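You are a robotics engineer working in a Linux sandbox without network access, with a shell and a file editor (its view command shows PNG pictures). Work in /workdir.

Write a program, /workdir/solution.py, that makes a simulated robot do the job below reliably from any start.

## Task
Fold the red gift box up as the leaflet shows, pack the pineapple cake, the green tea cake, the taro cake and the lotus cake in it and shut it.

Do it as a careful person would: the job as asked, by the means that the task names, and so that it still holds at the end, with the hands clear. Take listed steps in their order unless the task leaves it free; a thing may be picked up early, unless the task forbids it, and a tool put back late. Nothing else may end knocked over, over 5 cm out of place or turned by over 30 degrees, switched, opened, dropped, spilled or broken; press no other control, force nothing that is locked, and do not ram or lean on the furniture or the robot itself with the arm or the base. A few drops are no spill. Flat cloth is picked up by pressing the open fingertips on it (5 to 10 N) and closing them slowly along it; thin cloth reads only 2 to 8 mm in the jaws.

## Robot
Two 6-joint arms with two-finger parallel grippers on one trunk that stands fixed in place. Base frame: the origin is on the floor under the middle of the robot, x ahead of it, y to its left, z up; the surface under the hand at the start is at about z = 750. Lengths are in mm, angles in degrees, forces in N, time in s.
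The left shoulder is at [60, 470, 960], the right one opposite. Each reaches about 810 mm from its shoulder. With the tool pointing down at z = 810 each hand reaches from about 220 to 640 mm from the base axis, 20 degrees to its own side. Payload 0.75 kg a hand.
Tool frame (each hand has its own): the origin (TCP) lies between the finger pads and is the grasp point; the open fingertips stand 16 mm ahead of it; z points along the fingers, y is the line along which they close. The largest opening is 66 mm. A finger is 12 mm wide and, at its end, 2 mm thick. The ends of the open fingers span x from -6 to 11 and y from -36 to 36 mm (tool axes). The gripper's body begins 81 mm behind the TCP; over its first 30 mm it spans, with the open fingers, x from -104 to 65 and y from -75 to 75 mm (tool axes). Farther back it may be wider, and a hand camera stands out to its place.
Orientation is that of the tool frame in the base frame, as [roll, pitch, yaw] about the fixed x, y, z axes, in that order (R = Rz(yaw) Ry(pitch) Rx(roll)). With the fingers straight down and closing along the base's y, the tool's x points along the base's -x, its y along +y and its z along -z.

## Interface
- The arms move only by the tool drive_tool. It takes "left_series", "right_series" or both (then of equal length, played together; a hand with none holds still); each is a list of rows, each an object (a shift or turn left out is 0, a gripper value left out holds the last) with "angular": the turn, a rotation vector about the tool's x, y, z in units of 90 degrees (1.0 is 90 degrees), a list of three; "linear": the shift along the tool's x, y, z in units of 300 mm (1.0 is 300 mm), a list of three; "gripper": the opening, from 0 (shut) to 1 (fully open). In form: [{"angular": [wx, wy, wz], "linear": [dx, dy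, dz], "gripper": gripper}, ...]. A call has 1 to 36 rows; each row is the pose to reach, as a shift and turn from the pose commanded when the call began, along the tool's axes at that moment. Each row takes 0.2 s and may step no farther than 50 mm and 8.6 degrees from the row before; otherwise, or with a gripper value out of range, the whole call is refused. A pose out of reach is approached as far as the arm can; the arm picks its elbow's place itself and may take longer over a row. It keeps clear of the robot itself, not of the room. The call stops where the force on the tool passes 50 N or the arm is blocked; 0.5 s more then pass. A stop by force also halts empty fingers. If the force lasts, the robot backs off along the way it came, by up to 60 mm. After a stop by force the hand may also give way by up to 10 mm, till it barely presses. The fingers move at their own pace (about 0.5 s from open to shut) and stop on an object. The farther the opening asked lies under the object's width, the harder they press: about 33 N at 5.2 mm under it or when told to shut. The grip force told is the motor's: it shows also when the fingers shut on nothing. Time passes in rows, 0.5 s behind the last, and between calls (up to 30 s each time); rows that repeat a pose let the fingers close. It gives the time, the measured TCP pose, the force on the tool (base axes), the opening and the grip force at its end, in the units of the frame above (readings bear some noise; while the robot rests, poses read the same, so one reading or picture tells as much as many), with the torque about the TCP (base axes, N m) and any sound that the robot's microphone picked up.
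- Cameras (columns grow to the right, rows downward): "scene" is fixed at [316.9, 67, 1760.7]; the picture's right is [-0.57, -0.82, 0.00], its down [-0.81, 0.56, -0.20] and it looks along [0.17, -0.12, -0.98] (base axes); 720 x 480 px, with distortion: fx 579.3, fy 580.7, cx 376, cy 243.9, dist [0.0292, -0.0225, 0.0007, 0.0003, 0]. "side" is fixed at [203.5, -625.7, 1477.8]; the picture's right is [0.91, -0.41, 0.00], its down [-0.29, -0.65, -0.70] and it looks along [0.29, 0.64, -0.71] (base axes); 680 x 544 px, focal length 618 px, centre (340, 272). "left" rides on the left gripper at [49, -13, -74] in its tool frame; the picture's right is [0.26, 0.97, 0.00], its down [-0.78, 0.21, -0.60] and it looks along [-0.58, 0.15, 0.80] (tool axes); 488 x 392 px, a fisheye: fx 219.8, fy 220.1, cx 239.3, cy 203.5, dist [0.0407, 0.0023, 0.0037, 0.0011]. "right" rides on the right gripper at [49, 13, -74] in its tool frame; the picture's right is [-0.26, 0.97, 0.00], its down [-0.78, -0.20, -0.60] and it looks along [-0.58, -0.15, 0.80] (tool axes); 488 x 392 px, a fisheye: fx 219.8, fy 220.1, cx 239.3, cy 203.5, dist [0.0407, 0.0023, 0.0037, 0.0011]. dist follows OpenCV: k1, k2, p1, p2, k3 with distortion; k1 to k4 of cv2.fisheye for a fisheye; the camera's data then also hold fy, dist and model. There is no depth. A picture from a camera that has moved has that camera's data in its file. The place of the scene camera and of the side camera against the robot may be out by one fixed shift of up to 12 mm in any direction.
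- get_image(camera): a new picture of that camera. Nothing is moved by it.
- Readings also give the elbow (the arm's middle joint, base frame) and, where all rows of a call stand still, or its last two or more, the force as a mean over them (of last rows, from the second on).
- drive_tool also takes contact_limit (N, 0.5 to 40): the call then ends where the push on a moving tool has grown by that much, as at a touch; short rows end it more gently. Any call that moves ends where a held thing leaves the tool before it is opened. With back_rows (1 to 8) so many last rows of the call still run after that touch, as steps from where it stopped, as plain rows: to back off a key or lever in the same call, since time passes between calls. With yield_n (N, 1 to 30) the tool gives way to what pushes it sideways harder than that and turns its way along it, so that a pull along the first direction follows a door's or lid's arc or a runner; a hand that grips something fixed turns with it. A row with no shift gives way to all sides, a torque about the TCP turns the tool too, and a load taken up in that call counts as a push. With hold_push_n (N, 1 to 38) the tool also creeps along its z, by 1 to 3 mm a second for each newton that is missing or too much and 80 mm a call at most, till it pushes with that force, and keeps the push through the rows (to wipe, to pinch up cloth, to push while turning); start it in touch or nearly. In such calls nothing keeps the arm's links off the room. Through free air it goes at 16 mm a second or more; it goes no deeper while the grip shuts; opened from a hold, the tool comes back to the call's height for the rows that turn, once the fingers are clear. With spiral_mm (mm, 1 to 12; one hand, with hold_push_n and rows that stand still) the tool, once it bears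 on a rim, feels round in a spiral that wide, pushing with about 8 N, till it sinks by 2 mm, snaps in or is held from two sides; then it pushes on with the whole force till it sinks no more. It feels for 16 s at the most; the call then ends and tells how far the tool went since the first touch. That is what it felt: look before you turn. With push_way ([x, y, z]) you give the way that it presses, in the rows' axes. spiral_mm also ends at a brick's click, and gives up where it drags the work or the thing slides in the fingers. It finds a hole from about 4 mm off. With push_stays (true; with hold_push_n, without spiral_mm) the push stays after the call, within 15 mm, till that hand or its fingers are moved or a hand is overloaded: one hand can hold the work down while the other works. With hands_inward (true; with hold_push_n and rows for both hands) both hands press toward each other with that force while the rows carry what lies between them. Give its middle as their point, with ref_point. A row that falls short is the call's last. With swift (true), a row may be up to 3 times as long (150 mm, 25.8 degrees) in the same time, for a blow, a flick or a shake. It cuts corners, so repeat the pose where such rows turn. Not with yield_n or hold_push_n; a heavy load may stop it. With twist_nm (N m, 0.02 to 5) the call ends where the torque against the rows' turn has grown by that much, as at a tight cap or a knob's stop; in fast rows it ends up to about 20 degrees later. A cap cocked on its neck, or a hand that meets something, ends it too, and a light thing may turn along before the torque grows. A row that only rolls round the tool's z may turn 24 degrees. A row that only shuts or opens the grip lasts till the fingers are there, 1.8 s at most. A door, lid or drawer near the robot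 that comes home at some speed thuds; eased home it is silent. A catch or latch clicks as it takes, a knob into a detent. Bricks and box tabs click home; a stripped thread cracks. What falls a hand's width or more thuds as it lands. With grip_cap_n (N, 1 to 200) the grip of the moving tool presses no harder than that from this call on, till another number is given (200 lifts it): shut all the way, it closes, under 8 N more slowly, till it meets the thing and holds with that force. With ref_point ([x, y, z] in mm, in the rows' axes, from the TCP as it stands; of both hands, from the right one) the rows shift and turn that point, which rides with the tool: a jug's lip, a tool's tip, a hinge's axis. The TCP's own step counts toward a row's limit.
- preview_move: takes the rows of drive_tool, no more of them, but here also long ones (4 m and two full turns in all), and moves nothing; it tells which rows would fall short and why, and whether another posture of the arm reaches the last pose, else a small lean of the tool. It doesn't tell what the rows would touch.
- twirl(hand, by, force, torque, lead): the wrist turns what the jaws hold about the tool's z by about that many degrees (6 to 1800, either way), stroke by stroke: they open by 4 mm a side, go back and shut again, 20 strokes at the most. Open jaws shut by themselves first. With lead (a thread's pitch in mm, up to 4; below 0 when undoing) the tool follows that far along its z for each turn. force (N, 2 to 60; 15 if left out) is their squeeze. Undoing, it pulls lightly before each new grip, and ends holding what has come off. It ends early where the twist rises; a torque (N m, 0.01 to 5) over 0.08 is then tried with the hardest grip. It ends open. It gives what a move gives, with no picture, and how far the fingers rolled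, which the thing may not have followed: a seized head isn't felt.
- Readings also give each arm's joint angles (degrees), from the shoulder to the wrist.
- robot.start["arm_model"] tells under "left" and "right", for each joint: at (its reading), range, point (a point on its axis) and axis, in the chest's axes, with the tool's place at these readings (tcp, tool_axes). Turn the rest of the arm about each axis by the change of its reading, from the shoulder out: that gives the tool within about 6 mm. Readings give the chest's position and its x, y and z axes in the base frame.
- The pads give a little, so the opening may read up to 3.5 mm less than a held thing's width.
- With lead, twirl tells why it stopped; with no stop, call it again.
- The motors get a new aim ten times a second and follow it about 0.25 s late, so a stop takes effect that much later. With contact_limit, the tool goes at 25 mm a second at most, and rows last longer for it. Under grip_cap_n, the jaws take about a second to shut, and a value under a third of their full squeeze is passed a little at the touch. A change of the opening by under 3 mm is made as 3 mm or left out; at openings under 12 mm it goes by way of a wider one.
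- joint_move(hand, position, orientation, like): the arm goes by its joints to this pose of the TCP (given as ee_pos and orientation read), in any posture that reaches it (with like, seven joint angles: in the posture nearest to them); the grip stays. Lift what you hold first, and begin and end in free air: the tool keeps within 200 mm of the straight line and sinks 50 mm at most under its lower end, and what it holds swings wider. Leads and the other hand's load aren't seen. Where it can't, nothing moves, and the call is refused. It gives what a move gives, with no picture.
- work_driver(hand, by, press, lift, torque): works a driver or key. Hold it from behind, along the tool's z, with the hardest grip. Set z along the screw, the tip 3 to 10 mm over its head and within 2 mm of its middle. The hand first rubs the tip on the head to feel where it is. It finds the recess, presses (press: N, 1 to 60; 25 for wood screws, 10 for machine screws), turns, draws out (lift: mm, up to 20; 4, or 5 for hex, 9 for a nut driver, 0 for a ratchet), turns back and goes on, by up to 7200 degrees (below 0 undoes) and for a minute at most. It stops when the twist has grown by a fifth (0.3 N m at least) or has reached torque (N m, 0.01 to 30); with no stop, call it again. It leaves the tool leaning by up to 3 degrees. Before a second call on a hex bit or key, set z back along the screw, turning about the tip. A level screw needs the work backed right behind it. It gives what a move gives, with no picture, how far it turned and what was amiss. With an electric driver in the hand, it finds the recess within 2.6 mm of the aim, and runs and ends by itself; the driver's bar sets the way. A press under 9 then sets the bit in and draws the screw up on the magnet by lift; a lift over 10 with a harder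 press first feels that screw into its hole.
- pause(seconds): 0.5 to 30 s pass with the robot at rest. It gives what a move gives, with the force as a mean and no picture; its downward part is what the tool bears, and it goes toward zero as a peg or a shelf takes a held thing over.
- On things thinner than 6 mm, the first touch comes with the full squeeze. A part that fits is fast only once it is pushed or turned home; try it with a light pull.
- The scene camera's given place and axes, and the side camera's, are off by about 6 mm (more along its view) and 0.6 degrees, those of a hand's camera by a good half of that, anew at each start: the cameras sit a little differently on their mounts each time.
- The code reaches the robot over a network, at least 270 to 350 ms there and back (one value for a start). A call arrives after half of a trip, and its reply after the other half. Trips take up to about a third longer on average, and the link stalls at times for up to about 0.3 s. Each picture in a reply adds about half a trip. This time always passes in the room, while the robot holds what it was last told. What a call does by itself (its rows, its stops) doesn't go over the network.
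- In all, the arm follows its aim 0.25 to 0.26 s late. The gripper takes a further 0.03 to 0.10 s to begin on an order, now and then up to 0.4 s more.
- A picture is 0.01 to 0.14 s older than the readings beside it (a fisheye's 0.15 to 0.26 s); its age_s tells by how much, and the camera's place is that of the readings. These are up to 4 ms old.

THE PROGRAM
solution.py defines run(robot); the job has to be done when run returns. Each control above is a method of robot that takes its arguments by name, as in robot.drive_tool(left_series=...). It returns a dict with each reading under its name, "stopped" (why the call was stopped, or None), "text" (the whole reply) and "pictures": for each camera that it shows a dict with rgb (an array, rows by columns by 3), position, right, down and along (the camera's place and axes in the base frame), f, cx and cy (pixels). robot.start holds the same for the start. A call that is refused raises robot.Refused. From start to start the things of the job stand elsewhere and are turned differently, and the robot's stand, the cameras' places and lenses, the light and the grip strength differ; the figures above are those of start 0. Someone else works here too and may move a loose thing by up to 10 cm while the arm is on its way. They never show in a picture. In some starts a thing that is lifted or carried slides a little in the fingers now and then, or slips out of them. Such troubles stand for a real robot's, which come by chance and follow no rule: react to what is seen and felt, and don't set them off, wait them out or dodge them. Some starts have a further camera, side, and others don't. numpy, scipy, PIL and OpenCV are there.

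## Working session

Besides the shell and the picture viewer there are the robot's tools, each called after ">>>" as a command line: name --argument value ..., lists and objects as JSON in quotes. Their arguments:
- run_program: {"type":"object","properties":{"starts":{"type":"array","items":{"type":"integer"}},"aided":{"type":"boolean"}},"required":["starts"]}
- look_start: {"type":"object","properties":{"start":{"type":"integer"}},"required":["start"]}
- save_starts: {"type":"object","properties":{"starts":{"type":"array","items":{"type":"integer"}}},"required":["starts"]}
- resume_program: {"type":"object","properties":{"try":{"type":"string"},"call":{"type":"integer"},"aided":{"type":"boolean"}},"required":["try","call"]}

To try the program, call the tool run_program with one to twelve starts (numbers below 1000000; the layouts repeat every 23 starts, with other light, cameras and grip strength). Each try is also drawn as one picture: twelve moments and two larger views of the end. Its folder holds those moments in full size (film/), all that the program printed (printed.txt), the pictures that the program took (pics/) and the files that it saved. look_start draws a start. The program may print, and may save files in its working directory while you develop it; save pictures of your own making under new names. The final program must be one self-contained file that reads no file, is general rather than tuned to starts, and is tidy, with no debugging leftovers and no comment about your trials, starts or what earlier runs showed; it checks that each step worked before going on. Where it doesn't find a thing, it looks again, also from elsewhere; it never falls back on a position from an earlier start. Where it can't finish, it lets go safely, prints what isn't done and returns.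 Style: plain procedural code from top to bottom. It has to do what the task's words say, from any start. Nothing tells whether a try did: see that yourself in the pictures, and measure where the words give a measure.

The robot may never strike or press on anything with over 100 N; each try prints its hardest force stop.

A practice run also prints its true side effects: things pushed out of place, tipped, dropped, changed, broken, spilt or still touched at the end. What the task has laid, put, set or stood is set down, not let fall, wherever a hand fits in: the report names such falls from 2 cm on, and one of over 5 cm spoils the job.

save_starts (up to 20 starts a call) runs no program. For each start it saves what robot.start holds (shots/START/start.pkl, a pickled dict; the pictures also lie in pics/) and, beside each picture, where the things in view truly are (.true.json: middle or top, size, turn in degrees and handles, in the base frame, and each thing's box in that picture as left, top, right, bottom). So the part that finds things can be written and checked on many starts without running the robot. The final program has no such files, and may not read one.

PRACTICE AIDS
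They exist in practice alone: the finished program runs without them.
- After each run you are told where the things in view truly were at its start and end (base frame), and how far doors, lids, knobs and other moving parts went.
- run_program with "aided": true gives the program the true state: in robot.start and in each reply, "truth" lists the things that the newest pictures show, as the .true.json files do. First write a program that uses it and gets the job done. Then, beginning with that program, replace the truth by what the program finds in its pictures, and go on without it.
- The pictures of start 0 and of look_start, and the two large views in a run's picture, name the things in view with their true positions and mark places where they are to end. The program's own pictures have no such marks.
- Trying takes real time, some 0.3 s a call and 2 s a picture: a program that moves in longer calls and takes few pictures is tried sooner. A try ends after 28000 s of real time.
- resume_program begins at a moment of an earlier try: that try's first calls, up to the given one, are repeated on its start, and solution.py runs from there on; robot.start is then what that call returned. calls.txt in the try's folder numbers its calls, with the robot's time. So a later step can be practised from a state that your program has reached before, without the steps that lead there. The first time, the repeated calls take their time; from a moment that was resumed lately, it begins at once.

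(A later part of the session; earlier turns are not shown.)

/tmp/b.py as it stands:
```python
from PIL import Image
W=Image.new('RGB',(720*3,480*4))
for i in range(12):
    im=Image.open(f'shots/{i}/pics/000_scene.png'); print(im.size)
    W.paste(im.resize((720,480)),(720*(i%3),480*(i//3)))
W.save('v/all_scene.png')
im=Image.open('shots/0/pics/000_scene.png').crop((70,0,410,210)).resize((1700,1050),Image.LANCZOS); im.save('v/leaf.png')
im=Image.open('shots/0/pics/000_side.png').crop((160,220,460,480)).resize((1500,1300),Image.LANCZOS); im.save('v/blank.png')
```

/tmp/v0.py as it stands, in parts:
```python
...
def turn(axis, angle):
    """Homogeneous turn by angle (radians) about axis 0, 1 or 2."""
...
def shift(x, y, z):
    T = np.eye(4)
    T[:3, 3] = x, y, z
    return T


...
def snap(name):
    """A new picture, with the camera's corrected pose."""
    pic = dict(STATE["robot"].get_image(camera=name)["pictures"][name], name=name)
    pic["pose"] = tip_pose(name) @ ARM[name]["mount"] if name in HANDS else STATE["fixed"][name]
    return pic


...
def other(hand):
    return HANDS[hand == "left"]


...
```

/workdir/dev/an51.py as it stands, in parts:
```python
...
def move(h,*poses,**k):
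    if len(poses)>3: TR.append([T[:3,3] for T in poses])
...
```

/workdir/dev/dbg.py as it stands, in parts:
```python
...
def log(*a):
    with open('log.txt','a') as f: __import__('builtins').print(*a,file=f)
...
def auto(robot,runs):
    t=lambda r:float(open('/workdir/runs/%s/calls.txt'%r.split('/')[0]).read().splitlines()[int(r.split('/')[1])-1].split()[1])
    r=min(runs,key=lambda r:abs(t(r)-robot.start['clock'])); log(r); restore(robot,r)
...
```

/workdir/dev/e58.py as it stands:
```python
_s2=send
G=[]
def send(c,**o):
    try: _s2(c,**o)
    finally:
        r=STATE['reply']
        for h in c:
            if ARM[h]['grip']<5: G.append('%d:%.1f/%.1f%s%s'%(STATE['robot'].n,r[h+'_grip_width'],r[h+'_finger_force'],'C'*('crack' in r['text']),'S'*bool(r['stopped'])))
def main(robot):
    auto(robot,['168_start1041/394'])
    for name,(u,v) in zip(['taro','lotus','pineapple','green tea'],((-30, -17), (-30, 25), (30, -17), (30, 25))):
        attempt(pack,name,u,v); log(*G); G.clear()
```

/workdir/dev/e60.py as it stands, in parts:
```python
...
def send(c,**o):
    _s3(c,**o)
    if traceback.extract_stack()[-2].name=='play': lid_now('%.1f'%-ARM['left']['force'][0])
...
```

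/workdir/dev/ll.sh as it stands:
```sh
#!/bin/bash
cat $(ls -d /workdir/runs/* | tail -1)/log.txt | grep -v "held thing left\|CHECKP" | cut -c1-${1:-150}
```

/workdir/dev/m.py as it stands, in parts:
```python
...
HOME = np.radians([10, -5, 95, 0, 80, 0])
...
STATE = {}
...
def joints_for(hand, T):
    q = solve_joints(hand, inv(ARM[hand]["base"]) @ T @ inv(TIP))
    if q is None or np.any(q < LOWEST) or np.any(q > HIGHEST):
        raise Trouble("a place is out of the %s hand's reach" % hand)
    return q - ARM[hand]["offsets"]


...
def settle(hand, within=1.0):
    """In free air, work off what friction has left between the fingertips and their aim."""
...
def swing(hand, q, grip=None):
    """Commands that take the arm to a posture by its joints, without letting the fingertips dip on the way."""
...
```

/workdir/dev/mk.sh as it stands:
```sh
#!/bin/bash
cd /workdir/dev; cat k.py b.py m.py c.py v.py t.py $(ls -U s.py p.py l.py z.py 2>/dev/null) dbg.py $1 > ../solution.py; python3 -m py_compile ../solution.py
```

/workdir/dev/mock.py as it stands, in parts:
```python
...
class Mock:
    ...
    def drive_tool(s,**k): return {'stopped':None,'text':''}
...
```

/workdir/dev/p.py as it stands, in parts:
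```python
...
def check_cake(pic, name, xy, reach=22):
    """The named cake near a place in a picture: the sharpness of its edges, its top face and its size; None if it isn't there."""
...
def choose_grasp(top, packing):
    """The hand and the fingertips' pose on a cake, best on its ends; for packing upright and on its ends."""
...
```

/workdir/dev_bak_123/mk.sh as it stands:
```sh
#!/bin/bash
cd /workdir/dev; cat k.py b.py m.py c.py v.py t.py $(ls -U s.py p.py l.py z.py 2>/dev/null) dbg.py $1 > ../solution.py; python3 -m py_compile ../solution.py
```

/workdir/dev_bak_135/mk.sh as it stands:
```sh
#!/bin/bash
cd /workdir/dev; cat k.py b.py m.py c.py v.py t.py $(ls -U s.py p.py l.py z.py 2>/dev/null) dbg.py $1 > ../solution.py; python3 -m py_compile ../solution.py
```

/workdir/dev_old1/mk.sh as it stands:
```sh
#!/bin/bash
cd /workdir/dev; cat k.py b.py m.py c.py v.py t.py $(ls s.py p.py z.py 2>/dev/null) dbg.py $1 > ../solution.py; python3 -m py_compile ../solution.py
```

```bash
cd /workdir/dev && cat ../runs/170_start1041/log.txt | sed -n 5p | cut -c240-; cat e58.py | tail -8; cat ../runs/169_start1041/log.txt | cut -c1-700; grep -h -B4 -A3 crack ../runs/168_start1041/log.txt ../runs/*_start1028/log.txt | cut -c1-200
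```

```text
.6/4 -19.6/4 -19.6/4 -19.3/2 -19.6/3
    finally:
        r=STATE['reply']
        for h in c:
            if ARM[h]['grip']<5: G.append('%d:%.1f/%.1f%s%s'%(STATE['robot'].n,r[h+'_grip_width'],r[h+'_finger_force'],'C'*('crack' in r['text']),'S'*bool(r['stopped'])))
def main(robot):
    auto(robot,['168_start1041/394'])
    for name,(u,v) in zip(['taro','lotus','pineapple','green tea'],((-30, -17), (-30, 25), (30, -17), (30, 25))):
        attempt(pack,name,u,v); log(*G); G.clear()
168_start1041/394
>> 394 pack taro
  near taro [ 341. -439.] err [ 4.2 -2.1] 0 
406:51.8/3.6 407:51.8/3.4 409:51.8/3.5 410:51.8/2.9 411:51.8/3.5 412:51.8/3.4 413:51.8/3.1 414:51.8/3.3 415:51.8/2.5
>> 418 pack lotus
  near lotus [ 611. -354.] err [ 4.6 -2.6] 0 
   ! 430 heard: crack
TROUBLE the lotus cake isn't in the fingers ['pack:1511', 'pick:1465']
#0 trouble: bear-=90 fear-=90 front=89 inner-=85 outer-=90 top+=94 top-=95 | box 400 7 755 91 t0
429:49.2/7.3 430:45.5/3.6C 436:46.2/2.5 437:46.2/2.2
>> 442 pack pineapple
  near pineapple [341. 335.] err [ 6.1 -0.3] -1 
447:48.2/3.4 448:48.2/3.4 450:48.2/3.4 451:48.2/3.4 452:48.2/3.4 453:48.2/3.3 454:48.2/3.4 455:48.2/3.3
>> 458 pack green tea
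  near green tea [457. 338.] err [4.4 0.6] -1 
466:52.1/3.7 467:52.1/3.5 469:52.1/3.7 470:52.1/4.2 471:52.1/4.0 472:52.1/3.5 473:52.1/3.9 474:52.1/4.0 475:52.1/3.9
CHECKPOINT end call 478
>> 54 park taro
  near taro [ 371. -390.] err [ 1.6 -3.8] 0 
>> 72 park pineapple
  near pineapple [518. 205.] err [ 4.8 -1.2] -1 
   ! 84 heard: crack
>> 90 park green tea
  near green tea [593. 124.] err [ 5.  -3.2] 0 
>> 110 place_blank
--
look 0.77 (2s) box [405.7   5.1 753.4] 90.8 moved [0.1 0.1 0. ] back=90 bear+=90 bear-=90 fear+=90 fear-=90 front=92 inner+=90 inner-=90 lid=-44 outer+=90 outer-=90 top+=90 top-=90 tuck=-4
#16 look:  | box 400 7 755 91 t0
>> 422 pack lotus
  near lotus [ 611. -352.] err [ 5.  -1.3] 0 
   ! 436 heard: crack
look 0.72 (2s) box [405.5   5.2 753.4] 90.8 moved [ 0.1  0.2 -0. ] back=90 bear+=90 bear-=90 fear+=90 fear-=90 front=91 inner+=90 inner-=90 lid=-44 outer+=90 outer-=90 top+=90 top-=90 tuck=-4
#17 look:  | box 400 8 755 91 t0
>> 451 pack pineapple
--
look 0.70 (2s) box [401.6   7.2 753.4] 90.6 moved [-0.1  0.3 -0. ] back=89 bear+=90 bear-=90 fear+=90 fear-=90 front=92 inner+=90 inner-=90 lid=-46 outer+=90 outer-=90 top+=90 top-=90 tuck=-5
#20 look:  | box 400 4 755 90 t0
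>> 506 pack pineapple
  near pineapple [519. 367.] err [-3.2  5.4] 0 
   ! 519 heard: crack
TROUBLE the pineapple cake isn't in the fingers ['pack:1483', 'pick:1437']
#21 trouble:  | box 400 4 755 90 t0
look 0.70 (2s) box [401.4   7.2 753.4] 90.7 moved [-0.1  0.2  0. ] back=89 bear+=90 bear-=90 fear+=90 fear-=90 front=91 inner+=90 inner-=90 lid=-46 outer+=90 outer-=90 top+=90 top-=90 tuck=-4
--
start 1080.9 49.6 0.1 [521.9, 361.7, 782.7] [-0.9, -0.8, 0.4] []
pause 1082.2 45.4 10.7 [521.9, 361.7, 782.7] [1.5, -0.7, 1.1] ['heard: crack']
pause 1083.6 45.3 3.3 [521.9, 361.7, 782.7] [-0.9, 0.2, 1.4] []
pause 1085.0 45.3 3.7 [521.9, 361.7, 782.7] [0.3, 0.6, 0.7] []
pause 1086.3 45.3 3.5 [521.9, 361.7, 782.7] [0.5, -0.2, 1.2] []
--
['stopped', 'text', 'every row is in reach', 'pictures'] every row is in reach
h[0],r[h+'_grip_width'],ws,cap,' '.join('%.1f:%.1f/%.0f%s%s'%(r['clock']-t,r[h+'_grip_width'],r[h+'_finger_force'],'C'*('crack' in r['text']),'S'*bool(r['stopped'])) for r in rs))
                                       ~~~~~~~~^^^^^^^^^^^^^^^^^^^^^^^^^^^^^^^^^^^^^^^^^^^^^^^^^^^^^^^^^^^^^^^^^^^^^^^^^^^^^^^^^^^^^^^^^^^^^^^^^^^^^^^^^^^^^^^^^^^^^^^^^^^^^^^^^^^^^^^^^^^
  File "solution.py", line 1952, in <genexpr>
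    log(h[0],r[h+'_grip_width'],ws,cap,' '.join('%.1f:%.1f/%.0f%s%s'%(r['clock']-t,r[h+'_grip_width'],r[h+'_finger_force'],'C'*('crack' in r['text']),'S'*bool(r['stopped'])) for r in rs))
                                                                      ~^^^^^^^^^
KeyError: 'clock'
```

```bash
cd /workdir/dev; ls ../runs/170_start1041; cat ../runs/170_start1041/printed.txt | head; grep -n "def clearance" -A6 p.py
```

```text
calls.txt
end.ck
film
film.png
log.txt
near57.pkl
near69.pkl
near80.pkl
near90.pkl
pics
printed.txt
solution.py
173:def clearance(xy):
174-    """How far a cake there keeps from the blank on its way, and from the hands as they work at its sides."""
175-    start, goal = ((T @ MIDDLE)[:2, 3] for T in (STATE["box"], STATE["bench"]))
176-    from_blank = np.linalg.norm(np.linspace(start, goal, 12) - xy, axis=1) - np.linspace(265, 290, 12)
177-    return min(*from_blank, np.hypot(xy[0] + 20 - folding_place()[0, 3], abs(xy[1]) - 318) - 65)
178-
179-
```

```bash
cd /workdir/dev && cat > e61.py <<'EOF'
def main(robot):
    auto(robot,RUNS)
    for name,(start,cap) in zip(('pineapple','taro','lotus'),VARS):
        top,size=STATE['cakes'][name]; h,grasp=choose_grasp(top,False)
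        send({h: swing(h, joints_for(h, top@grasp@shift(0,0,-80)), 66), other(h): swing(other(h), HOME)}); settle(h,2)
        fit=check_cake(snap(h),name,top[:2,3]); seen=fit[1]@turn(2,np.pi*(fit[1][:2,0]@top[:2,0]<0))
        move(h,seen@grasp@shift(0,0,-28)); settle(h); move(h,seen@grasp,speed=40); settle(h)
        def g(ws,**o): return robot.drive_tool(**{h+'_series':[{'gripper':w/66} for w in ws]},**o)
        def s(r): return '%.1f/%.0f%s%s'%(r[h+'_grip_width']-50,r[h+'_finger_force'],'C'*('crack' in r['text']),'S'*bool(r['stopped']))
        out=[]; ws=[52.3]*3
        r=g([start]*2,grip_cap_n=200)
        for i in range(80):
            a=g([0,0],grip_cap_n=cap); w=a[h+'_grip_width']; odd=w<np.median(ws[-5:])-1.4 or not 0.5<a[h+'_finger_force']<5.5; ws.append(w)
            c=a if odd else g([0]*8)
            t=a['clock']-r['clock']; r=g([start]*2,grip_cap_n=200)
            if odd or abs(w-c[h+'_grip_width'])>.5 or 'C' in s(a)+s(c)+s(r): out.append('%d(t%.1f m%.1f):%s%s%s'%(i,t,np.median(ws[-6:-1])-50,s(a),'O' if odd else '>'+s(c),'C'*('crack' in r['text'])))
            if out and 'C' in out[-1]: break
        log(name[0],abs(grasp[0,1]).round(),start,cap,'n',i+1,' '.join(out))
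        move(h,seen@grasp@shift(0,0,-80),grip=66)
RUNS=['168_start1041/54']
VARS=[(66,1.5),(66,1.5),(66,1.5)]
EOF
./mk.sh e61.py && echo built
```

```text
built
```

>>> resume_program --try "168_start1041" --call 54

```text
start 1041: the program ran to its end; ended at 255 s after 86 calls; force stops 0; side effects: cake pineapple broken; cake taro broken; cake lotus broken; picture: runs/174_start1041/film.png
truly, at the start (base frame, mm): red gift box middle [400.0, -163.0, 755.0], turned -56.0 degrees; pineapple cake middle [513.0, 206.0, 764.0], turned 11.0 degrees; red gift box inside top [403.0, -161.0, 756.0], turned -56.0 degrees; green tea cake middle [588.0, 127.0, 764.0], turned -1.0 degrees; taro cake middle [369.0, -386.0, 764.0], turned -53.0 degrees; lotus cake middle [606.0, -351.0, 764.0], turned 29.0 degrees; red gift box left inner wall middle [302.0, -19.0, 755.0], turned to 0.0 degrees (shut 90.0, open 0.0); red gift box left wall top middle [318.0, -43.0, 755.0], turned to 0.0 degrees (shut 90.0, open 0.0); red gift box left back ear middle [404.0, -29.0, 755.0], turned to 0.0 degrees (shut 90.0, open 0.0); red gift box left outer wall middle [335.0, -68.0, 755.0], turned to -0.0 degrees (shut 90.0, open 0.0); red gift box left lid wing middle [479.0, 6.0, 755.0], turned to 0.0 degrees (shut 90.0, open 0.0); red gift box front wall middle [333.0, -208.0, 755.0], turned to 0.0 degrees (shut 90.0, open 0.0); red gift box left front ear middle [273.0, -118.0, 755.0], turned to -0.0 degrees (shut 90.0, open 0.0); red gift box right front ear middle [395.0, -297.0, 755.0], turned to -0.0 degrees (shut 90.0, open 0.0); red gift box right outer wall middle [464.0, -258.0, 755.0], turned to -0.0 degrees (shut 90.0, open 0.0); red gift box back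 wall middle [466.0, -118.0, 755.0], turned to -0.0 degrees (shut 90.0, open 0.0)
truly, at the end (base frame, mm): red gift box middle [400.0, -163.0, 755.0], turned -56.0 degrees; pineapple cake middle [511.0, 205.0, 764.0], turned 12.0 degrees; red gift box inside top [403.0, -161.0, 756.0], turned -56.0 degrees; green tea cake middle [588.0, 127.0, 764.0], turned -1.0 degrees; taro cake middle [369.0, -385.0, 764.0], turned -52.0 degrees; lotus cake middle [606.0, -353.0, 764.0], turned 31.0 degrees; red gift box right inner wall middle [497.0, -307.0, 755.0], turned to 0.0 degrees (shut 90.0, open 0.0); red gift box right wall top middle [481.0, -283.0, 755.0], turned to 0.0 degrees (shut 90.0, open 0.0); red gift box right back ear middle [526.0, -209.0, 755.0], turned to 0.0 degrees (shut 90.0, open 0.0); red gift box right outer wall middle [464.0, -258.0, 755.0], turned to -0.0 degrees (shut 90.0, open 0.0); red gift box right lid wing middle [586.0, -153.0, 755.0], turned to 0.0 degrees (shut 90.0, open 0.0); red gift box right front ear middle [395.0, -297.0, 755.0], turned to -0.0 degrees (shut 90.0, open 0.0); leaflet middle [810.0, -169.0, 886.0], turned -95.0 degrees; red gift box back wall middle [466.0, -118.0, 755.0], turned to -0.0 degrees (shut 90.0, open 0.0); red gift box lid middle [532.0, -74.0, 755.0], turned to -0.0 degrees (shut 90.0, open 0.0); red gift box front wall middle [333.0, -208.0, 755.0], turned to 0.0 degrees (shut 90.0, open 0.0)
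truly, parts that move: red gift box left inner wall turns from 90 (shut) to 0 (open) degrees: 0 at the start, 0 to 0 on the way, 0 at the end; red gift box left wall top turns from 90 (shut) to 0 (open) degrees: 0 at the start, 0 to 0 on the way, 0 at the end; red gift box left back ear turns from 90 (shut) to 0 (open) degrees: 0 at the start, 0 to 0 on the way, 0 at the end; red gift box left outer wall turns from 90 (shut) to 0 (open) degrees: -0 at the start, -0 to -0 on the way, -0 at the end; red gift box left lid wing turns from 90 (shut) to 0 (open) degrees: 0 at the start, 0 to 0 on the way, 0 at the end; red gift box front wall turns from 90 (shut) to 0 (open) degrees: 0 at the start, 0 to 0 on the way, 0 at the end; red gift box left front ear turns from 90 (shut) to 0 (open) degrees: -0 at the start, -0 to -0 on the way, -0 at the end; red gift box right front ear turns from 90 (shut) to 0 (open) degrees: -0 at the start, -0 to -0 on the way, -0 at the end
```

```bash
cd /workdir/dev && ./ll.sh | cut -c1-900
```

```text
168_start1041/54
  near pineapple [518.8 205. ]
p 1.0 66 1.5 n 10 9(t2.7 m2.1):-0.8/0OC
  near taro [ 370.6 -389.8]
t 1.0 66 1.5 n 2 1(t2.6 m2.3):-0.8/8OC
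  near lotus [ 610.1 -352.7]
l 1.0 66 1.5 n 8 7(t2.6 m2.1):-0.2/8OC
```

```bash
cd /workdir/dev; grep -l "grip_cap_n" e*.py
```

```text
e28.py
e34.py
e39.py
e46.py
e47.py
e49.py
e50.py
e51.py
e52.py
e54.py
e59.py
e61.py
```

```bash
cd /workdir/runs && for r in 110 111 112 113 114 115; do for d in ${r}_*; do echo "== $d"; grep -v "^look\|^#\|^>\|near\|found\|CHECK" $d/log.txt | cut -c1-230 | head -14; done; done 2>/dev/null | head -90
```

```text
== 110_start11
   ! 272 stopped in row 34 (left hand): the held thing left the tool; the commanded pose is now the measured one
   ! 279 heard: click, click
   ! 339 heard: click, click
The box is folded, packed and shut.
== 110_start19
   ! 290 heard: click, click
   ! 346 heard: click, click
The box is folded, packed and shut.
== 110_start21
   ! 269 heard: click, click
   ! 329 heard: click, click
TROUBLE the lotus cake isn't in the fingers ['pack:1396', 'pick:1357']
The box is folded, packed and shut.
== 110_start22
   ! 299 heard: click, click
   ! 384 heard: click, click
The box is folded, packed and shut.
== 110_start5
   ! 82 heard: crack
   ! 268 heard: click, click
   ! 330 heard: click, click
TROUBLE the lotus cake isn't in the fingers ['pack:1396', 'pick:1357']
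TROUBLE the lotus cake isn't in the fingers ['pack:1396', 'pick:1357']
TROUBLE the lotus cake isn't in the fingers ['pack:1396', 'pick:1357']
TROUBLE the lotus cake isn't in the fingers ['pack:1396', 'pick:1357']
TROUBLE the lotus cake isn't packed ['pack_cakes:1705']
Not done: pack the cakes; shut the lid.
== 110_start6
   ! 262 stopped in row 34 (left hand): the held thing left the tool; the commanded pose is now the measured one
   ! 268 heard: click, click
   ! 331 heard: click, click
The box is folded, packed and shut.
== 111_start5
753.4790976239117
{}[66] 69 tip [ 536.2 -142.6  842.9] aim [ 537.6 -143.5  841.5] zdir [ -0.   0. -10.] w 66.0 f 0.0 F [-3.0, -2.7, 0.1]
{}[66] 70 tip [ 537.2 -143.7  840.9] aim [ 537.6 -143.5  841.5] zdir [ -0.   0. -10.] w 66.0 f 0.1 F [2.1, 1.5, 1.5]
{}[66] 72 tip [ 538.1 -143.2  790.6] aim [ 538.  -143.8  789.5] zdir [ -0.    0.1 -10. ] w 66.0 f 0.0 F [0.9, 2.0, 2.2]
{}[66] 73 tip [ 536.9 -144.   787.8] aim [ 538.  -143.8  789.5] zdir [ -0.  -0. -10.] w 66.0 f 0.0 F [3.1, 1.2, 1.5]
{}[66] 74 tip [ 538.  -143.8  790.1] aim [ 538.  -143.8  789.5] zdir [ -0.  -0. -10.] w 66.0 f 0.1 F [-9.4, -6.1, 0.7]
{}[66] 75 tip [ 537.1 -144.3  759.5] aim [ 538.  -143.8  761.5] zdir [ -0.  -0. -10.] w 66.0 f 0.1 F [-1.4, -0.5, 1.6]
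{}[66] 76 tip [ 537.9 -143.6  760.7] aim [ 538.  -143.8  761.5] zdir [ -0.  -0. -10.] w 66.0 f 0.0 F [-8.2, -5.0, 1.6]
   ! 77 heard: crack
{'grip_cap_n': 2}[0] 77 tip [ 538.4 -144.   761. ] aim [ 538.  -143.8  761.5] zdir [  0.   -0.1 -10. ] w 28.1 f 0.8 F [-7.1, -5.0, 0.7]
{}[0] 78 tip [ 538.2 -143.5  795.3] aim [ 538.  -143.8  795.5] zdir [  0.1  -0.  -10. ] w 26.4 f 3.6 F [7.0, 3.4, -1.9]
{}[0] 79 tip [ 458.9 -335.3  793.6] aim [ 460.  -335.   795.5] zdir [ -0.   -0.1 -10. ] w 26.4 f 3.3 F [5.9, 1.7, -3.4]
{}[0] 80 tip [ 458.6 -335.4  760.6] aim [ 460.  -335.   761.5] zdir [ -0.  -0. -10.] w 26.4 f 3.6 F [-1.6, -0.7, 3.6]
{}[66] 81 tip [ 459.7 -335.4  760.5] aim [ 460.  -335.   761.5] zdir [ -0.  -0. -10.] w 66.0 f 0.0 F [2.2, 0.4, 1.7]
== 112_start13
   ! 79 stopped in row 2 (left hand): the held thing left the tool; the commanded pose is now the measured one
pineapple 54 2 0.0:54.0/0.3,0.1 0.5:52.8/4.4,4.7 1.0:53.2/3.1,2.8 1.5:53.4/3.0,3.0 2.0:53.4/2.1,2.6 2.5:53.4/2.2,1.8 1.0:53.2/0.1,0.0 0.5:54.1/0.0,0.0
Traceback (most recent call last):
  File "solution.py", line 1803, in run
    try: main(robot)
         ~~~~^^^^^^^
  File "solution.py", line 1859, in main
    c=choose_grasp(top,k%2==0) or choose_grasp(top,False)
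      ~~~~~~~~~~~~^^^^^^^^^^^^
  File "solution.py", line 1323, in choose_grasp
    q = joints_for(hand, T)
  File "solution.py", line 289, in joints_for
    raise Trouble("a place is out of the %s hand's reach %s" % (hand, q is not None and np.degrees(q)))
<run_path>.Trouble: a place is out of the left hand's reach [  12.    22.6  145.7  127.2   31.9 -165.5]
== 112_start28
   ! 73 stopped in row 2 (left hand): the held thing left the tool; the commanded pose is now the measured one
   ! 77 stopped in row 2 (left hand): the held thing left the tool; the commanded pose is now the measured one
pineapple 54 2 0.0:53.7/2.7,2.1 0.5:53.9/0.2,0.5 1.0:51.3/27.5,27.4 1.5:53.7/2.6,1.8 2.0:53.0/11.6,4.3 2.5:53.6/3.2,3.1 1.0:53.6/3.1,3.5 0.5:54.6/0.1,0.0
   ! 107 stopped in row 2 (left hand): the held thing left the tool; the commanded pose is now the measured one
   ! 120 stopped in row 2 (left hand): the held thing left the tool; the commanded pose is now the measured one
green tea 33 200 0.0:33.0/1.6,1.1 0.5:31.3/29.1,28.7 1.0:31.3/29.2,29.4 1.5:32.5/6.8,6.8 2.0:32.1/8.3,8.7 2.5:32.0/12.1,11.4 1.0:31.3/29.7,29.9 0.5:32.8/1.4,1.7
   ! 148 stopped in row 2 (right hand): the held thing left the tool; the commanded pose is now the measured one
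   ! 158 stopped in row 2 (right hand): the held thing left the tool; the commanded pose is now the measured one
taro 54 200 0.0:54.1/0.1,0.4 0.5:53.9/0.0,0.4 1.0:51.3/27.1,26.8 1.5:51.3/28.6,28.5 2.0:52.9/6.6,7.6 2.5:52.9/7.2,7.7 1.0:51.3/26.6,26.6 0.5:53.7/1.0,1.9
   ! 194 stopped in row 2 (right hand): the held thing left the tool; the commanded pose is now the measured one
lotus 33 2 0.0:32.6/2.6,2.7 0.5:32.3/5.8,5.7 1.0:32.6/3.7,4.1 1.5:32.5/4.7,4.1 2.0:32.6/4.1,3.1 2.5:32.5/4.4,4.3 1.0:30.9/28.2,28.1 0.5:32.0/10.0,9.7
== 112_start5
   ! 73 stopped in row 2 (left hand): the held thing left the tool; the commanded pose is now the measured one
   ! 77 heard: crack
   ! 77 stopped in row 2 (left hand): the held thing left the tool; the commanded pose is now the measured one
pineapple 54 2 0.0:54.1/0.4,0.4 0.5:51.9/2.9,2.4 1.0:51.8/2.4,2.3 1.5:52.4/1.7,2.1 2.0:51.7/0.1,0.1 2.5:51.7/0.0,0.0 1.0:51.7/0.0,0.1 0.5:51.7/0.0,0.1
green tea 33 200 0.0:32.9/0.6,0.6 0.5:31.6/4.9,4.7 1.0:32.2/2.4,2.6 1.5:32.1/2.7,2.9 2.0:32.0/2.9,3.5 2.5:31.6/4.9,5.1 1.0:32.2/2.4,2.1 0.5:32.6/1.2,1.6
   ! 145 stopped in row 2 (right hand): the held thing left the tool; the commanded pose is now the measured one
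taro 54 200 0.0:54.1/0.0,0.0 0.5:53.3/0.7,0.9 1.0:51.7/3.5,3.0 1.5:51.5/3.8,3.1 2.0:52.1/2.1,2.2 2.5:51.9/2.5,2.8 1.0:53.1/0.6,0.4 0.5:53.4/0.6,0.8
   ! 178 stopped in row 1 (right hand): the held thing left the tool; the commanded pose is now the measured one
   ! 187 stopped in row 2 (right hand): the held thing left the tool; the commanded pose is now the measured one
   ! 191 heard: crack
lotus 33 2 0.0:32.4/1.3,1.0 0.5:32.0/1.5,1.7 1.0:31.8/2.0,2.4 1.5:31.6/2.4,2.7 2.0:31.5/3.2,2.9 2.5:31.5/2.9,3.4 1.0:32.0/1.7,1.2 0.5:32.5/0.0,0.1
== 113_start28
== 113_start5
== 113_start74
```

```bash
cd /workdir/runs && for d in 168_*; do echo $d $(grep -m1 "^>> [0-9]* \(park\|place_blank\)" $d/log.txt); done; sed -n 60,70p 168_start1041/calls.txt; ls -d 11[2-6]_*; grep -v "^look\|^#\|^>\|found\|CHECK" 116_start1005/log.txt 116_start5/log.txt | cut -c1-150 | head -30
```

```text
168_start1030 >> 54 park lotus
168_start1040 >> 69 park taro
168_start1041 >> 54 park taro
168_start1042 >> 54 park green tea
168_start1043 >> 54 park pineapple
168_start1044 >> 54 park taro
168_start1045 >> 54 park pineapple
168_start1046 >> 54 park pineapple
168_start1047 >> 54 park lotus
168_start1048 >> 54 park taro
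168_start1049 >> 54 park pineapple
168_start1050 >> 54 park pineapple
60 117.6 s drive_tool
61 118.9 s drive_tool
62 120.9 s drive_tool
63 122.1 s drive_tool
64 123.3 s drive_tool
65 125.3 s drive_tool
66 127.1 s drive_tool
67 128.9 s drive_tool
68 130.1 s drive_tool
69 131.3 s drive_tool
70 133.7 s drive_tool
112_start13
112_start28
112_start5
113_start28
113_start5
113_start74
114_start28
114_start5
115_start5
116_start1001
116_start1002
116_start1003
116_start1004
116_start1005
116_start5
116_start1005/log.txt:  near green tea [570.1 299.2]
116_start1005/log.txt:  near taro [612.8 -87.5]
116_start1005/log.txt:   ! 143 stopped in row 4 (right hand): the force on the tool changed by as much as was asked; the commanded pose now lies on th
116_start1005/log.txt:TROUBLE stopped in row 4 (right hand): the force on the tool changed by as much as was asked; the commanded pose now lies on the
116_start1005/log.txt:   ! 337 heard: click, click
116_start1005/log.txt:   ! 397 heard: click, click
116_start1005/log.txt:  near taro [ 400.5 -335.1]
116_start1005/log.txt:  near lotus [ 657.6 -173.2]
116_start1005/log.txt:  near lotus [ 396.9 -335.6]
116_start1005/log.txt:  near pineapple [518.8 366.7]
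116_start1005/log.txt:   ! 499 heard: crack
116_start1005/log.txt:   ! 499 stopped in row 2 (left hand): the held thing left the tool; the commanded pose is now the measured one
116_start1005/log.txt:TROUBLE the pineapple cake isn't in the fingers ['pack:1426', 'pick:1387']
116_start1005/log.txt:  near pineapple [517.7 365.1]
116_start1005/log.txt:TROUBLE the pineapple cake isn't in the fingers ['pack:1426', 'pick:1387']
116_start1005/log.txt:  near pineapple [518.3 365.8]
116_start1005/log.txt:TROUBLE the pineapple cake isn't in the fingers ['pack:1426', 'pick:1387']
116_start1005/log.txt:  near pineapple [519.4 364.5]
116_start1005/log.txt:TROUBLE the pineapple cake isn't in the fingers ['pack:1426', 'pick:1387']
116_start1005/log.txt:TROUBLE the pineapple cake isn't packed ['pack_cakes:1737']
116_start1005/log.txt:Not done: pack the cakes; shut the lid.
116_start5/log.txt:  near taro [ 289.5 -254. ]
116_start5/log.txt:  near lotus [ 537.8 -142.4]
116_start5/log.txt:   ! 80 heard: crack
116_start5/log.txt:   ! 80 stopped in row 2 (right hand): the held thing left the tool; the commanded pose is now the measured one
116_start5/log.txt:TROUBLE the lotus cake isn't in the fingers ['park:1399', 'pick:1387']
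116_start5/log.txt:  near lotus [ 530.2 -127.7]
116_start5/log.txt:  near lotus [ 540.  -140.4]
116_start5/log.txt:  near lotus [ 530.1 -127.8]
116_start5/log.txt:  near lotus [ 539.8 -140.5]
```

```bash
cd /workdir/runs && grep -n "def close_gently" -A16 116_start5/solution.py | cut -c1-170; grep -n "close_gently(" -B2 -A4 116_start5/solution.py | tail -9 | cut -c1-170; for d in 114_start28 114_start5 115_start5; do echo == $d; cut -c1-330 $d/log.txt | head -12; done
cd /workdir/dev; cat > e62.py <<'EOF'
def main(robot):
    auto(robot,RUNS)
    name='pineapple'
    top,size=STATE['cakes'][name]; h,grasp=choose_grasp(top,False)
    send({h: swing(h, joints_for(h, top@grasp@shift(0,0,-80)), 66), other(h): swing(other(h), HOME)}); settle(h,2)
    fit=check_cake(snap(h),name,top[:2,3]); seen=fit[1]@turn(2,np.pi*(fit[1][:2,0]@top[:2,0]<0))
    move(h,seen@grasp@shift(0,0,-28)); settle(h); move(h,seen@grasp,speed=40); settle(h)
    W=np.abs(grasp[:2,1])@size[:2]
    def g(ws,**o): return robot.drive_tool(**{h+'_series':[{'gripper':w/66} if w is not None else {'linear':[0,0,-0.001*(k%2==0)]} for k,w in enumerate(ws)]},**o)
    def s(r): return '%.1f/%.0f%s%s'%(W-r[h+'_grip_width'],r[h+'_finger_force'],'C'*('crack' in r['text']),'S'*bool(r['stopped']))
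    log('W',W,s(g([0],grip_cap_n=1.5)))
    for cap in (200,1.5):
      for rows in (1,2):
        out=[]
        for under in (1,1,2,2,3,3,4,4):
            g([60],grip_cap_n=200); a=g([W-under]*rows,grip_cap_n=cap); b=g([None]*6); c=g([W-under]*2)
            out.append('%d:%s>%s>%s'%(under,s(a),s(b),s(c)))
        log(cap,rows,*out)
RUNS=['168_start1049/54']
EOF
./mk.sh e62.py && echo built
```

```text
1349:def close_gently(hand, width):
1350-    """Shut the fingers in short steps, no farther than it takes to hold a soft thing of that width."""
1351-    for squeeze in (2, 3, 4):
1352-        for spare in (8, 4, 0):
1353-            move(hand, grip=width - squeeze + spare)
1354-        if STATE["reply"][hand + "_finger_force"] > 1:
1355-            return
1356-
1357-
1358-def pick(name, packing):
1359-    """Go over a cake, look at it from there, and lift it; gives the hand and its grasp."""
1360-    for _ in range(5):
1361-        top, size = STATE["cakes"][name]
1362-        choice = choose_grasp(top, packing)
1363-        if choice is None:
1364-            raise Trouble("the %s cake is out of reach" % name)
1365-        hand, grasp = choice
1353-            move(hand, grip=width - squeeze + spare)
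--
1381-    move(hand, seen @ grasp, speed=40)
1382-    settle(hand)
1383:    close_gently(hand, round(np.abs(grasp[:2, 1]) @ size[:2]))
1384-    STATE["carrying"] = hand, seen @ grasp
1385-    move(hand, shift(0, 0, 34) @ seen @ grasp, speed=60)
1386-    if not holding(hand):
1387-        raise Trouble("the %s cake isn't in the fingers" % name)
== 114_start28
> survey {'left': np.int64(8), 'right': np.int64(8), 'scene': np.int64(1), 'side': np.int64(1)} call 44
found (9s, 8 pics) p[470. 272.] err [-2.9 -4.2] 0  g[385. 319.] err [-0.9 -4.9] 0  t[ 288. -255.] err [ 1.2 -1.5] 0  l[ 537. -144.] err [ 0.  -0.7] 0 
  near pineapple [473. 276.] err [-0.2  0.4] 0 
pineapple 54 200 2.0:52.9/8,9 2.0:52.9/8,8 2.0:52.9/8,8 2.5:52.9/8,8 2.5:52.9/8,8 2.5:52.9/8,7 3.0:52.5/10,11 3.0:52.5/11,11 3.0:52.5/10,11 3.5:52.4/13,13
  near green tea [386. 323.] err [ 0.1 -1. ] 0 
green tea 33 200 2.0:32.1/9,9 2.0:32.1/8,9 2.0:32.1/10,9 2.0:32.1/9,9 2.3:32.1/9,9 2.3:32.1/11,11 2.3:32.1/9,9 2.6:32.1/9,10 2.6:32.1/9,10 2.6:32.0/12,12
  near taro [ 288. -251.] err [0.7 1.6] 1 
taro 54 200 2.0:52.0/0,0 2.0:52.0/0,0 2.0:52.0/0,0 2.5:51.0/0,0 2.5:51.0/0,0 2.5:51.0/0,0 3.0:51.0/0,0 3.0:51.0/0,0 3.0:51.0/0,0 3.5:50.0/0,0
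  near lotus [ 538. -143.] err [ 1.1 -0.3] 0 
lotus 33 200 2.0:32.1/8,8 2.0:32.1/9,8 2.0:32.1/8,8 2.0:32.1/9,9 2.3:32.1/8,8 2.3:32.1/8,7 2.3:32.0/8,9 2.6:32.0/9,9 2.6:32.0/10,9 2.6:32.0/9,9
CHECKPOINT end call 264
== 114_start5
> survey {'left': np.int64(8), 'right': np.int64(8), 'scene': np.int64(1), 'side': np.int64(1)} call 44
found (6s, 8 pics) p[472. 274.] err [-0.9 -1.6] 0  g[386. 322.] err [ 0.3 -1.6] 1  t[ 288. -253.] err [ 1.3 -0. ] 1  l[ 538. -143.] err [ 0.8 -0.3] 0 
  near pineapple [474. 277.] err [0.9 1. ] 0 
   ! 83 stopped in row 2 (left hand): the held thing left the tool; the commanded pose is now the measured one
pineapple 54 200 2.0:52.5/2,2 2.0:52.5/2,1 2.0:52.5/1,1 2.5:51.8/3,3 2.5:51.6/4,4 2.5:51.8/3,3 3.0:51.7/2,3 3.0:51.6/3,3 3.0:51.6/3,3 3.5:51.6/3,3
  near green tea [385. 323.] err [-0.8 -1.4] 0 
   ! 135 heard: crack
   ! 135 stopped in row 2 (left hand): the held thing left the tool; the commanded pose is now the measured one
green tea 33 200 2.0:31.8/4,4 2.0:31.9/3,4 2.0:31.9/3,4 2.0:31.9/3,3 2.3:30.2/0,0 2.3:31.0/0,0 2.3:31.0/0,0 2.6:30.0/0,0 2.6:30.0/0,0 2.6:30.0/0,0
  near taro [ 289. -255.] err [ 1.8 -1.8] 1 
   ! 190 stopped in row 2 (right hand): the held thing left the tool; the commanded pose is now the measured one
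taro 54 200 2.0:52.5/2,1 2.0:52.5/2,1 2.0:52.4/1,2 2.5:51.8/3,3 2.5:51.4/4,4 2.5:51.8/2,3 3.0:51.7/3,3 3.0:51.6/3,3 3.0:51.6/3,3 3.5:51.6/3,3
== 115_start5
> survey {'left': np.int64(8), 'right': np.int64(8), 'scene': np.int64(1), 'side': np.int64(1)} call 44
found (6s, 8 pics) p[470. 275.] err [-3.  -0.8] 1  g[384. 322.] err [-1.7 -2. ] 0  t[ 288. -253.] err [ 1.3 -0. ] 1  l[ 538. -143.] err [ 0.8 -0.3] 0 
  near pineapple [474. 277.] err [1.  0.9] 0 
   ! 96 stopped in row 2 (left hand): the held thing left the tool; the commanded pose is now the measured one
pineapple 54 200 3.0:51.8/2,2 3.0:51.7/3,3 3.0:51.6/3,3 3.0:51.6/3,4 3.0:51.6/3,3 4.0:50.2/5,4 4.0:50.7/2,2 5.0:49.8/4,4
  near green tea [386. 327.] err [0.1 3.1] 0 
   ! 158 heard: crack
   ! 158 stopped in row 2 (left hand): the held thing left the tool; the commanded pose is now the measured one
green tea 54 200 3.0:52.1/4,4 3.0:52.2/4,4 3.0:52.2/4,4 3.0:52.2/3,4 3.0:52.2/3,4 4.0:50.2/0,0 4.0:50.0/0,0 5.0:48.6/0,0
  near taro [ 289. -254.] err [ 2.4 -1. ] 0 
   ! 221 stopped in row 2 (right hand): the held thing left the tool; the commanded pose is now the measured one
taro 54 200 3.0:51.8/2,3 3.0:51.7/3,3 3.0:51.6/3,3 3.0:51.6/3,3 3.0:51.6/4,3 4.0:50.1/4,4 4.0:50.7/2,2 5.0:49.3/4,5
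built
```

>>> resume_program --try "168_start1049" --call 54

```text
start 1049: the program ran to its end; ended at 320 s after 141 calls; force stops 0; side effects: cake pineapple is still touched; picture: runs/175_start1049/film.png
truly, at the start (base frame, mm): red gift box middle [379.0, -52.0, 752.0], turned -49.0 degrees; pineapple cake middle [355.0, 192.0, 761.0], turned 87.0 degrees; red gift box inside top [382.0, -49.0, 753.0], turned -49.0 degrees; green tea cake middle [555.0, 318.0, 761.0], turned -67.0 degrees; taro cake middle [440.0, -352.0, 761.0], turned -4.0 degrees; lotus cake middle [358.0, -408.0, 761.0], turned 105.0 degrees; red gift box left back ear middle [369.0, 82.0, 752.0], turned to 0.0 degrees (shut 90.0, open 0.0); red gift box left outer wall middle [305.0, 36.0, 752.0], turned to -0.0 degrees (shut 90.0, open 0.0); red gift box left wall top middle [285.0, 59.0, 752.0], turned to 0.0 degrees (shut 90.0, open 0.0); red gift box left inner wall middle [266.0, 81.0, 752.0], turned to 0.0 degrees (shut 90.0, open 0.0); red gift box left lid wing middle [439.0, 126.0, 752.0], turned to 0.0 degrees (shut 90.0, open 0.0); red gift box back wall middle [441.0, 1.0, 752.0], turned to -0.0 degrees (shut 90.0, open 0.0); red gift box left front ear middle [249.0, -21.0, 752.0], turned to -0.0 degrees (shut 90.0, open 0.0); red gift box lid middle [501.0, 52.0, 752.0], turned to -0.0 degrees (shut 90.0, open 0.0); red gift box front wall middle [318.0, -104.0, 752.0], turned to 0.0 degrees (shut 90.0, open 0.0); red gift box right front ear middle [390.0, -185.0, 752.0], turned to -0.0 degrees (shut 90.0, open 0.0)
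truly, at the end (base frame, mm): red gift box middle [379.0, -52.0, 752.0], turned -49.0 degrees; pineapple cake middle [357.0, 190.0, 761.0], turned 87.0 degrees; red gift box inside top [382.0, -49.0, 753.0], turned -49.0 degrees; green tea cake middle [555.0, 318.0, 761.0], turned -67.0 degrees; taro cake middle [440.0, -352.0, 761.0], turned -4.0 degrees; lotus cake middle [358.0, -408.0, 761.0], turned 105.0 degrees; red gift box left lid wing middle [439.0, 126.0, 752.0], turned to 0.0 degrees (shut 90.0, open 0.0); red gift box left back ear middle [369.0, 82.0, 752.0], turned to 0.0 degrees (shut 90.0, open 0.0); red gift box left inner wall middle [266.0, 81.0, 752.0], turned to 0.0 degrees (shut 90.0, open 0.0); red gift box left wall top middle [285.0, 59.0, 752.0], turned to 0.0 degrees (shut 90.0, open 0.0); red gift box left outer wall middle [305.0, 36.0, 752.0], turned to -0.0 degrees (shut 90.0, open 0.0); red gift box lid middle [501.0, 52.0, 752.0], turned to -0.0 degrees (shut 90.0, open 0.0); red gift box back wall middle [441.0, 1.0, 752.0], turned to -0.0 degrees (shut 90.0, open 0.0); red gift box tuck flap middle [558.0, 101.0, 752.0], turned to -0.0 degrees (shut 90.0, open 0.0); red gift box left front ear middle [249.0, -21.0, 752.0], turned to -0.0 degrees (shut 90.0, open 0.0); red gift box right lid wing middle [564.0, -20.0, 752.0], turned to 0.0 degrees (shut 90.0, open 0.0)
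truly, parts that move: red gift box left back ear turns from 90 (shut) to 0 (open) degrees: 0 at the start, 0 to 0 on the way, 0 at the end; red gift box left outer wall turns from 90 (shut) to 0 (open) degrees: -0 at the start, -0 to -0 on the way, -0 at the end; red gift box left wall top turns from 90 (shut) to 0 (open) degrees: 0 at the start, 0 to 0 on the way, 0 at the end; red gift box left inner wall turns from 90 (shut) to 0 (open) degrees: 0 at the start, 0 to 0 on the way, 0 at the end; red gift box left lid wing turns from 90 (shut) to 0 (open) degrees: 0 at the start, 0 to 0 on the way, 0 at the end; red gift box back wall turns from 90 (shut) to 0 (open) degrees: -0 at the start, -0 to -0 on the way, -0 at the end; red gift box left front ear turns from 90 (shut) to 0 (open) degrees: -0 at the start, -0 to -0 on the way, -0 at the end; red gift box lid turns from 90 (shut) to 0 (open) degrees: -0 at the start, -0 to -0 on the way, -0 at the end
```

```bash
cd /workdir/dev && ./ll.sh | cut -c1-900
```

```text
168_start1049/54
  near pineapple [357.1 190. ]
W 54.00000000000001 0.5/4
200 1 1:0.5/4>0.5/3>0.5/3 1:0.5/3>0.5/3>0.5/4 2:0.8/6>0.8/6>0.8/5 2:1.0/7>1.0/7>1.0/7 3:1.2/11>1.2/10>1.2/11 3:1.0/9>1.2/8>1.2/9 4:1.5/12>1.5/12>1.5/1
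200 2 1:0.5/3>0.5/3>0.5/3 1:0.5/3>0.5/3>0.5/3 2:0.8/5>0.8/6>0.8/5 2:1.0/8>1.0/8>1.0/8 3:1.0/9>1.0/9>1.0/9 3:1.0/9>1.0/9>1.0/9 4:1.5/11>1.5/12>1.5/11 4
1.5 1 1:0.5/4>0.5/3>0.5/3 1:0.0/1>0.0/1>0.0/1 2:0.2/3>0.5/2>0.5/2 2:0.5/3>0.5/3>0.5/3 3:0.5/3>0.5/3>0.5/3 3:0.5/4>0.5/3>0.5/3 4:0.5/4>0.5/4>0.5/4 4:0.
1.5 2 1:0.5/3>0.5/3>0.5/2 1:0.5/3>0.5/3>0.5/3 2:0.5/3>0.5/3>0.5/3 2:0.5/3>0.5/3>0.5/4 3:0.5/3>0.5/3>0.5/3 3:0.0/1>0.0/1>0.0/1 4:0.5/3>0.5/2>0.5/3 4:0.
```

```bash
cd /workdir/runs && for r in 112_start28 115_start5; do sed -n '/^def main/,$p' $r/solution.py | tail -9 | cut -c1-220; done; cd ../dev; grep -l "1005" e5[0-9].py e4[0-9].py; ls -d ../runs/*_start1005; for d in ../runs/11[7-9]_start1005 ../runs/12[0-4]_start*5; do echo == $d; cut -c1-260 $d/log.txt | head -14; done 2>/dev/null
```

```text
        seen = fit[1] @ turn(2, np.pi * (fit[1][:2, 0] @ top[:2, 0] < 0))
        move(hand, seen @ grasp @ shift(0, 0, -28)); settle(hand); move(hand, seen @ grasp, speed=40); settle(hand)
        w=np.abs(grasp[:2, 1]) @ size[:2]; out=[]
        cap=(2,200,200,2)[k]
        for d in (0,0.5,1,1.5,2,2.5,1,0.5):
            move(hand,grip=w+4,grip_cap_n=cap); move(hand,grip=w-d,grip_cap_n=cap); r=STATE['reply']; move(hand); r2=STATE['reply']
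            out.append('%.1f:%.1f/%.1f,%.1f'%(d,r[hand+'_grip_width'],r[hand+'_finger_force'],r2[hand+'_finger_force']))
        log(name,'%.0f'%w,cap,*out)
        release(hand,66)
        seen = fit[1] @ turn(2, np.pi * (fit[1][:2, 0] @ top[:2, 0] < 0))
        move(hand, seen @ grasp @ shift(0, 0, -28)); settle(hand); move(hand, seen @ grasp, speed=40); settle(hand)
        w=np.abs(grasp[:2, 1]) @ size[:2]; out=[]
        cap=200
        for d in ((3,3,3,3,3,4,4,5) if w>40 else (2,)*12+(3,3)):
            move(hand,grip=66); move(hand,grip=w-d+8); move(hand,grip=w-d+4); move(hand,grip=w-d); r=STATE['reply']; move(hand,shift(0,0,20)@seen@grasp); r2=STATE['reply']; move(hand,seen@grasp,speed=40)
            out.append('%.1f:%.1f/%.0f,%.0f'%(d,r[hand+'_grip_width'],r[hand+'_finger_force'],r2[hand+'_finger_force']))
        log(name,'%.0f'%w,cap,*out)
        release(hand,66)
../runs/116_start1005
../runs/117_start1005
== ../runs/117_start1005
> survey {'left': np.int64(8), 'right': np.int64(8), 'scene': np.int64(1), 'side': np.int64(1)} call 44
found (7s, 8 pics) p[514. 364.] err [-7.9  1.6] 0  g[567. 299.] err [-4.9  3.9] 0  t[611. -88.] err [-0.   5.6] 0  l[ 657. -174.] err [1.7 5.6] 0 
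  near pineapple [519. 367.] err [-3.2  4.7] 1 
pineapple 54 | 1,66: 0.7/2 1.1/3 0.7/2 1.1/2 1.1/3 | 1,56: 1.1/2 1.1/2 0.7/1 1.1/3 1.1/3 | 2,56: 1.1/2 0.7/1 1.1/2 1.1/2 1.1/2 | 2,66: 1.5/3 0.7/1 1.1/2 1.1/2 0.7/2
  near green tea [570. 299.] err [-1.9  4.2] 0 
green tea 54 | 1,66: 0.7/2 0.7/2 0.7/3 0.7/2 0.7/3 | 1,56: 0.7/2 0.7/3 0.4/2 0.7/3 0.7/2 | 2,56: 0.7/3 0.4/1 0.7/3 0.4/1 0.7/3 | 2,66: 0.7/2 0.7/3 0.7/3 0.7/3 0.7/2
  near taro [613. -87.] err [1.8 6.5] 0 
taro 33 | 1,66: 0.8/3 1.2/3 0.4/1 1.2/3 1.2/3 | 1,35: 1.2/2 1.2/3 0.8/1 1.2/2 1.2/3 | 2,35: 1.2/2 1.2/3 1.2/3 1.2/2 1.2/2 | 2,66: 1.2/3 1.2/3 1.2/2 1.2/2 1.2/3
  near lotus [ 658. -173.] err [2.6 6.8] 0 
lotus 54 | 1,66: 1.1/3 0.7/1 1.1/3 1.1/3 1.1/2 | 1,56: 0.7/1 0.7/1 0.7/2 1.1/2 1.1/2 | 2,56: 1.1/2 1.1/3 0.7/1 1.5/3 1.1/3 | 2,66: 1.8/2 0.7/1 1.5/3 0.7/1 1.5/3
CHECKPOINT end call 448
== ../runs/12[0-4]_start*5
```

```bash
cd /workdir/dev; cat > e63.py <<'EOF'
import collections
def main(robot):
    auto(robot,RUNS)
    for name in ('pineapple','green tea','taro','lotus'):
        top,size=STATE['cakes'][name]; h,grasp=choose_grasp(top,False)
        send({h: swing(h, joints_for(h, top@grasp@shift(0,0,-80)), 66), other(h): swing(other(h), HOME)}); settle(h,2)
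        fit=check_cake(snap(h),name,top[:2,3]); seen=fit[1]@turn(2,np.pi*(fit[1][:2,0]@top[:2,0]<0))
        move(h,seen@grasp@shift(0,0,-28)); settle(h); move(h,seen@grasp,speed=40); settle(h)
        W=round(np.abs(grasp[:2,1])@size[:2]); aim=W-(3 if W>40 else 2)
        def g(ws,z=0,**o): return robot.drive_tool(**{h+'_series':[{'gripper':w/66,'linear':[0,0,-z/300*(k<len(ws)/2)]} for k,w in enumerate(ws)]},**o)
        def s(r): return '%.1f/%.0f%s%s'%(W-r[h+'_grip_width'],r[h+'_finger_force'],'C'*('crack' in r['text']),'S'*bool(r['stopped']))
        out=[]; H=collections.Counter()
        for i in range(45):
            a=g([aim]*2,grip_cap_n=1.5); c=g([aim]*8,1); r=g([66]*2,grip_cap_n=200); H[s(c)]+=1
            if abs(a[h+'_grip_width']-c[h+'_grip_width'])>.5 or set('CS')&set(s(a)+s(c)+s(r)): out.append('%d:%s>%s%s'%(i,s(a),s(c),'C'*('crack' in r['text'])))
            if out and 'C' in out[-1]: break
        log(name[0],W,'n',i+1,*out,'|',*['%sx%d'%x for x in sorted(H.items())])
        move(h,seen@grasp@shift(0,0,-80),grip=66)
RUNS=['168_start1041/54']
EOF
./mk.sh e63.py && echo built
```

```text
built
```

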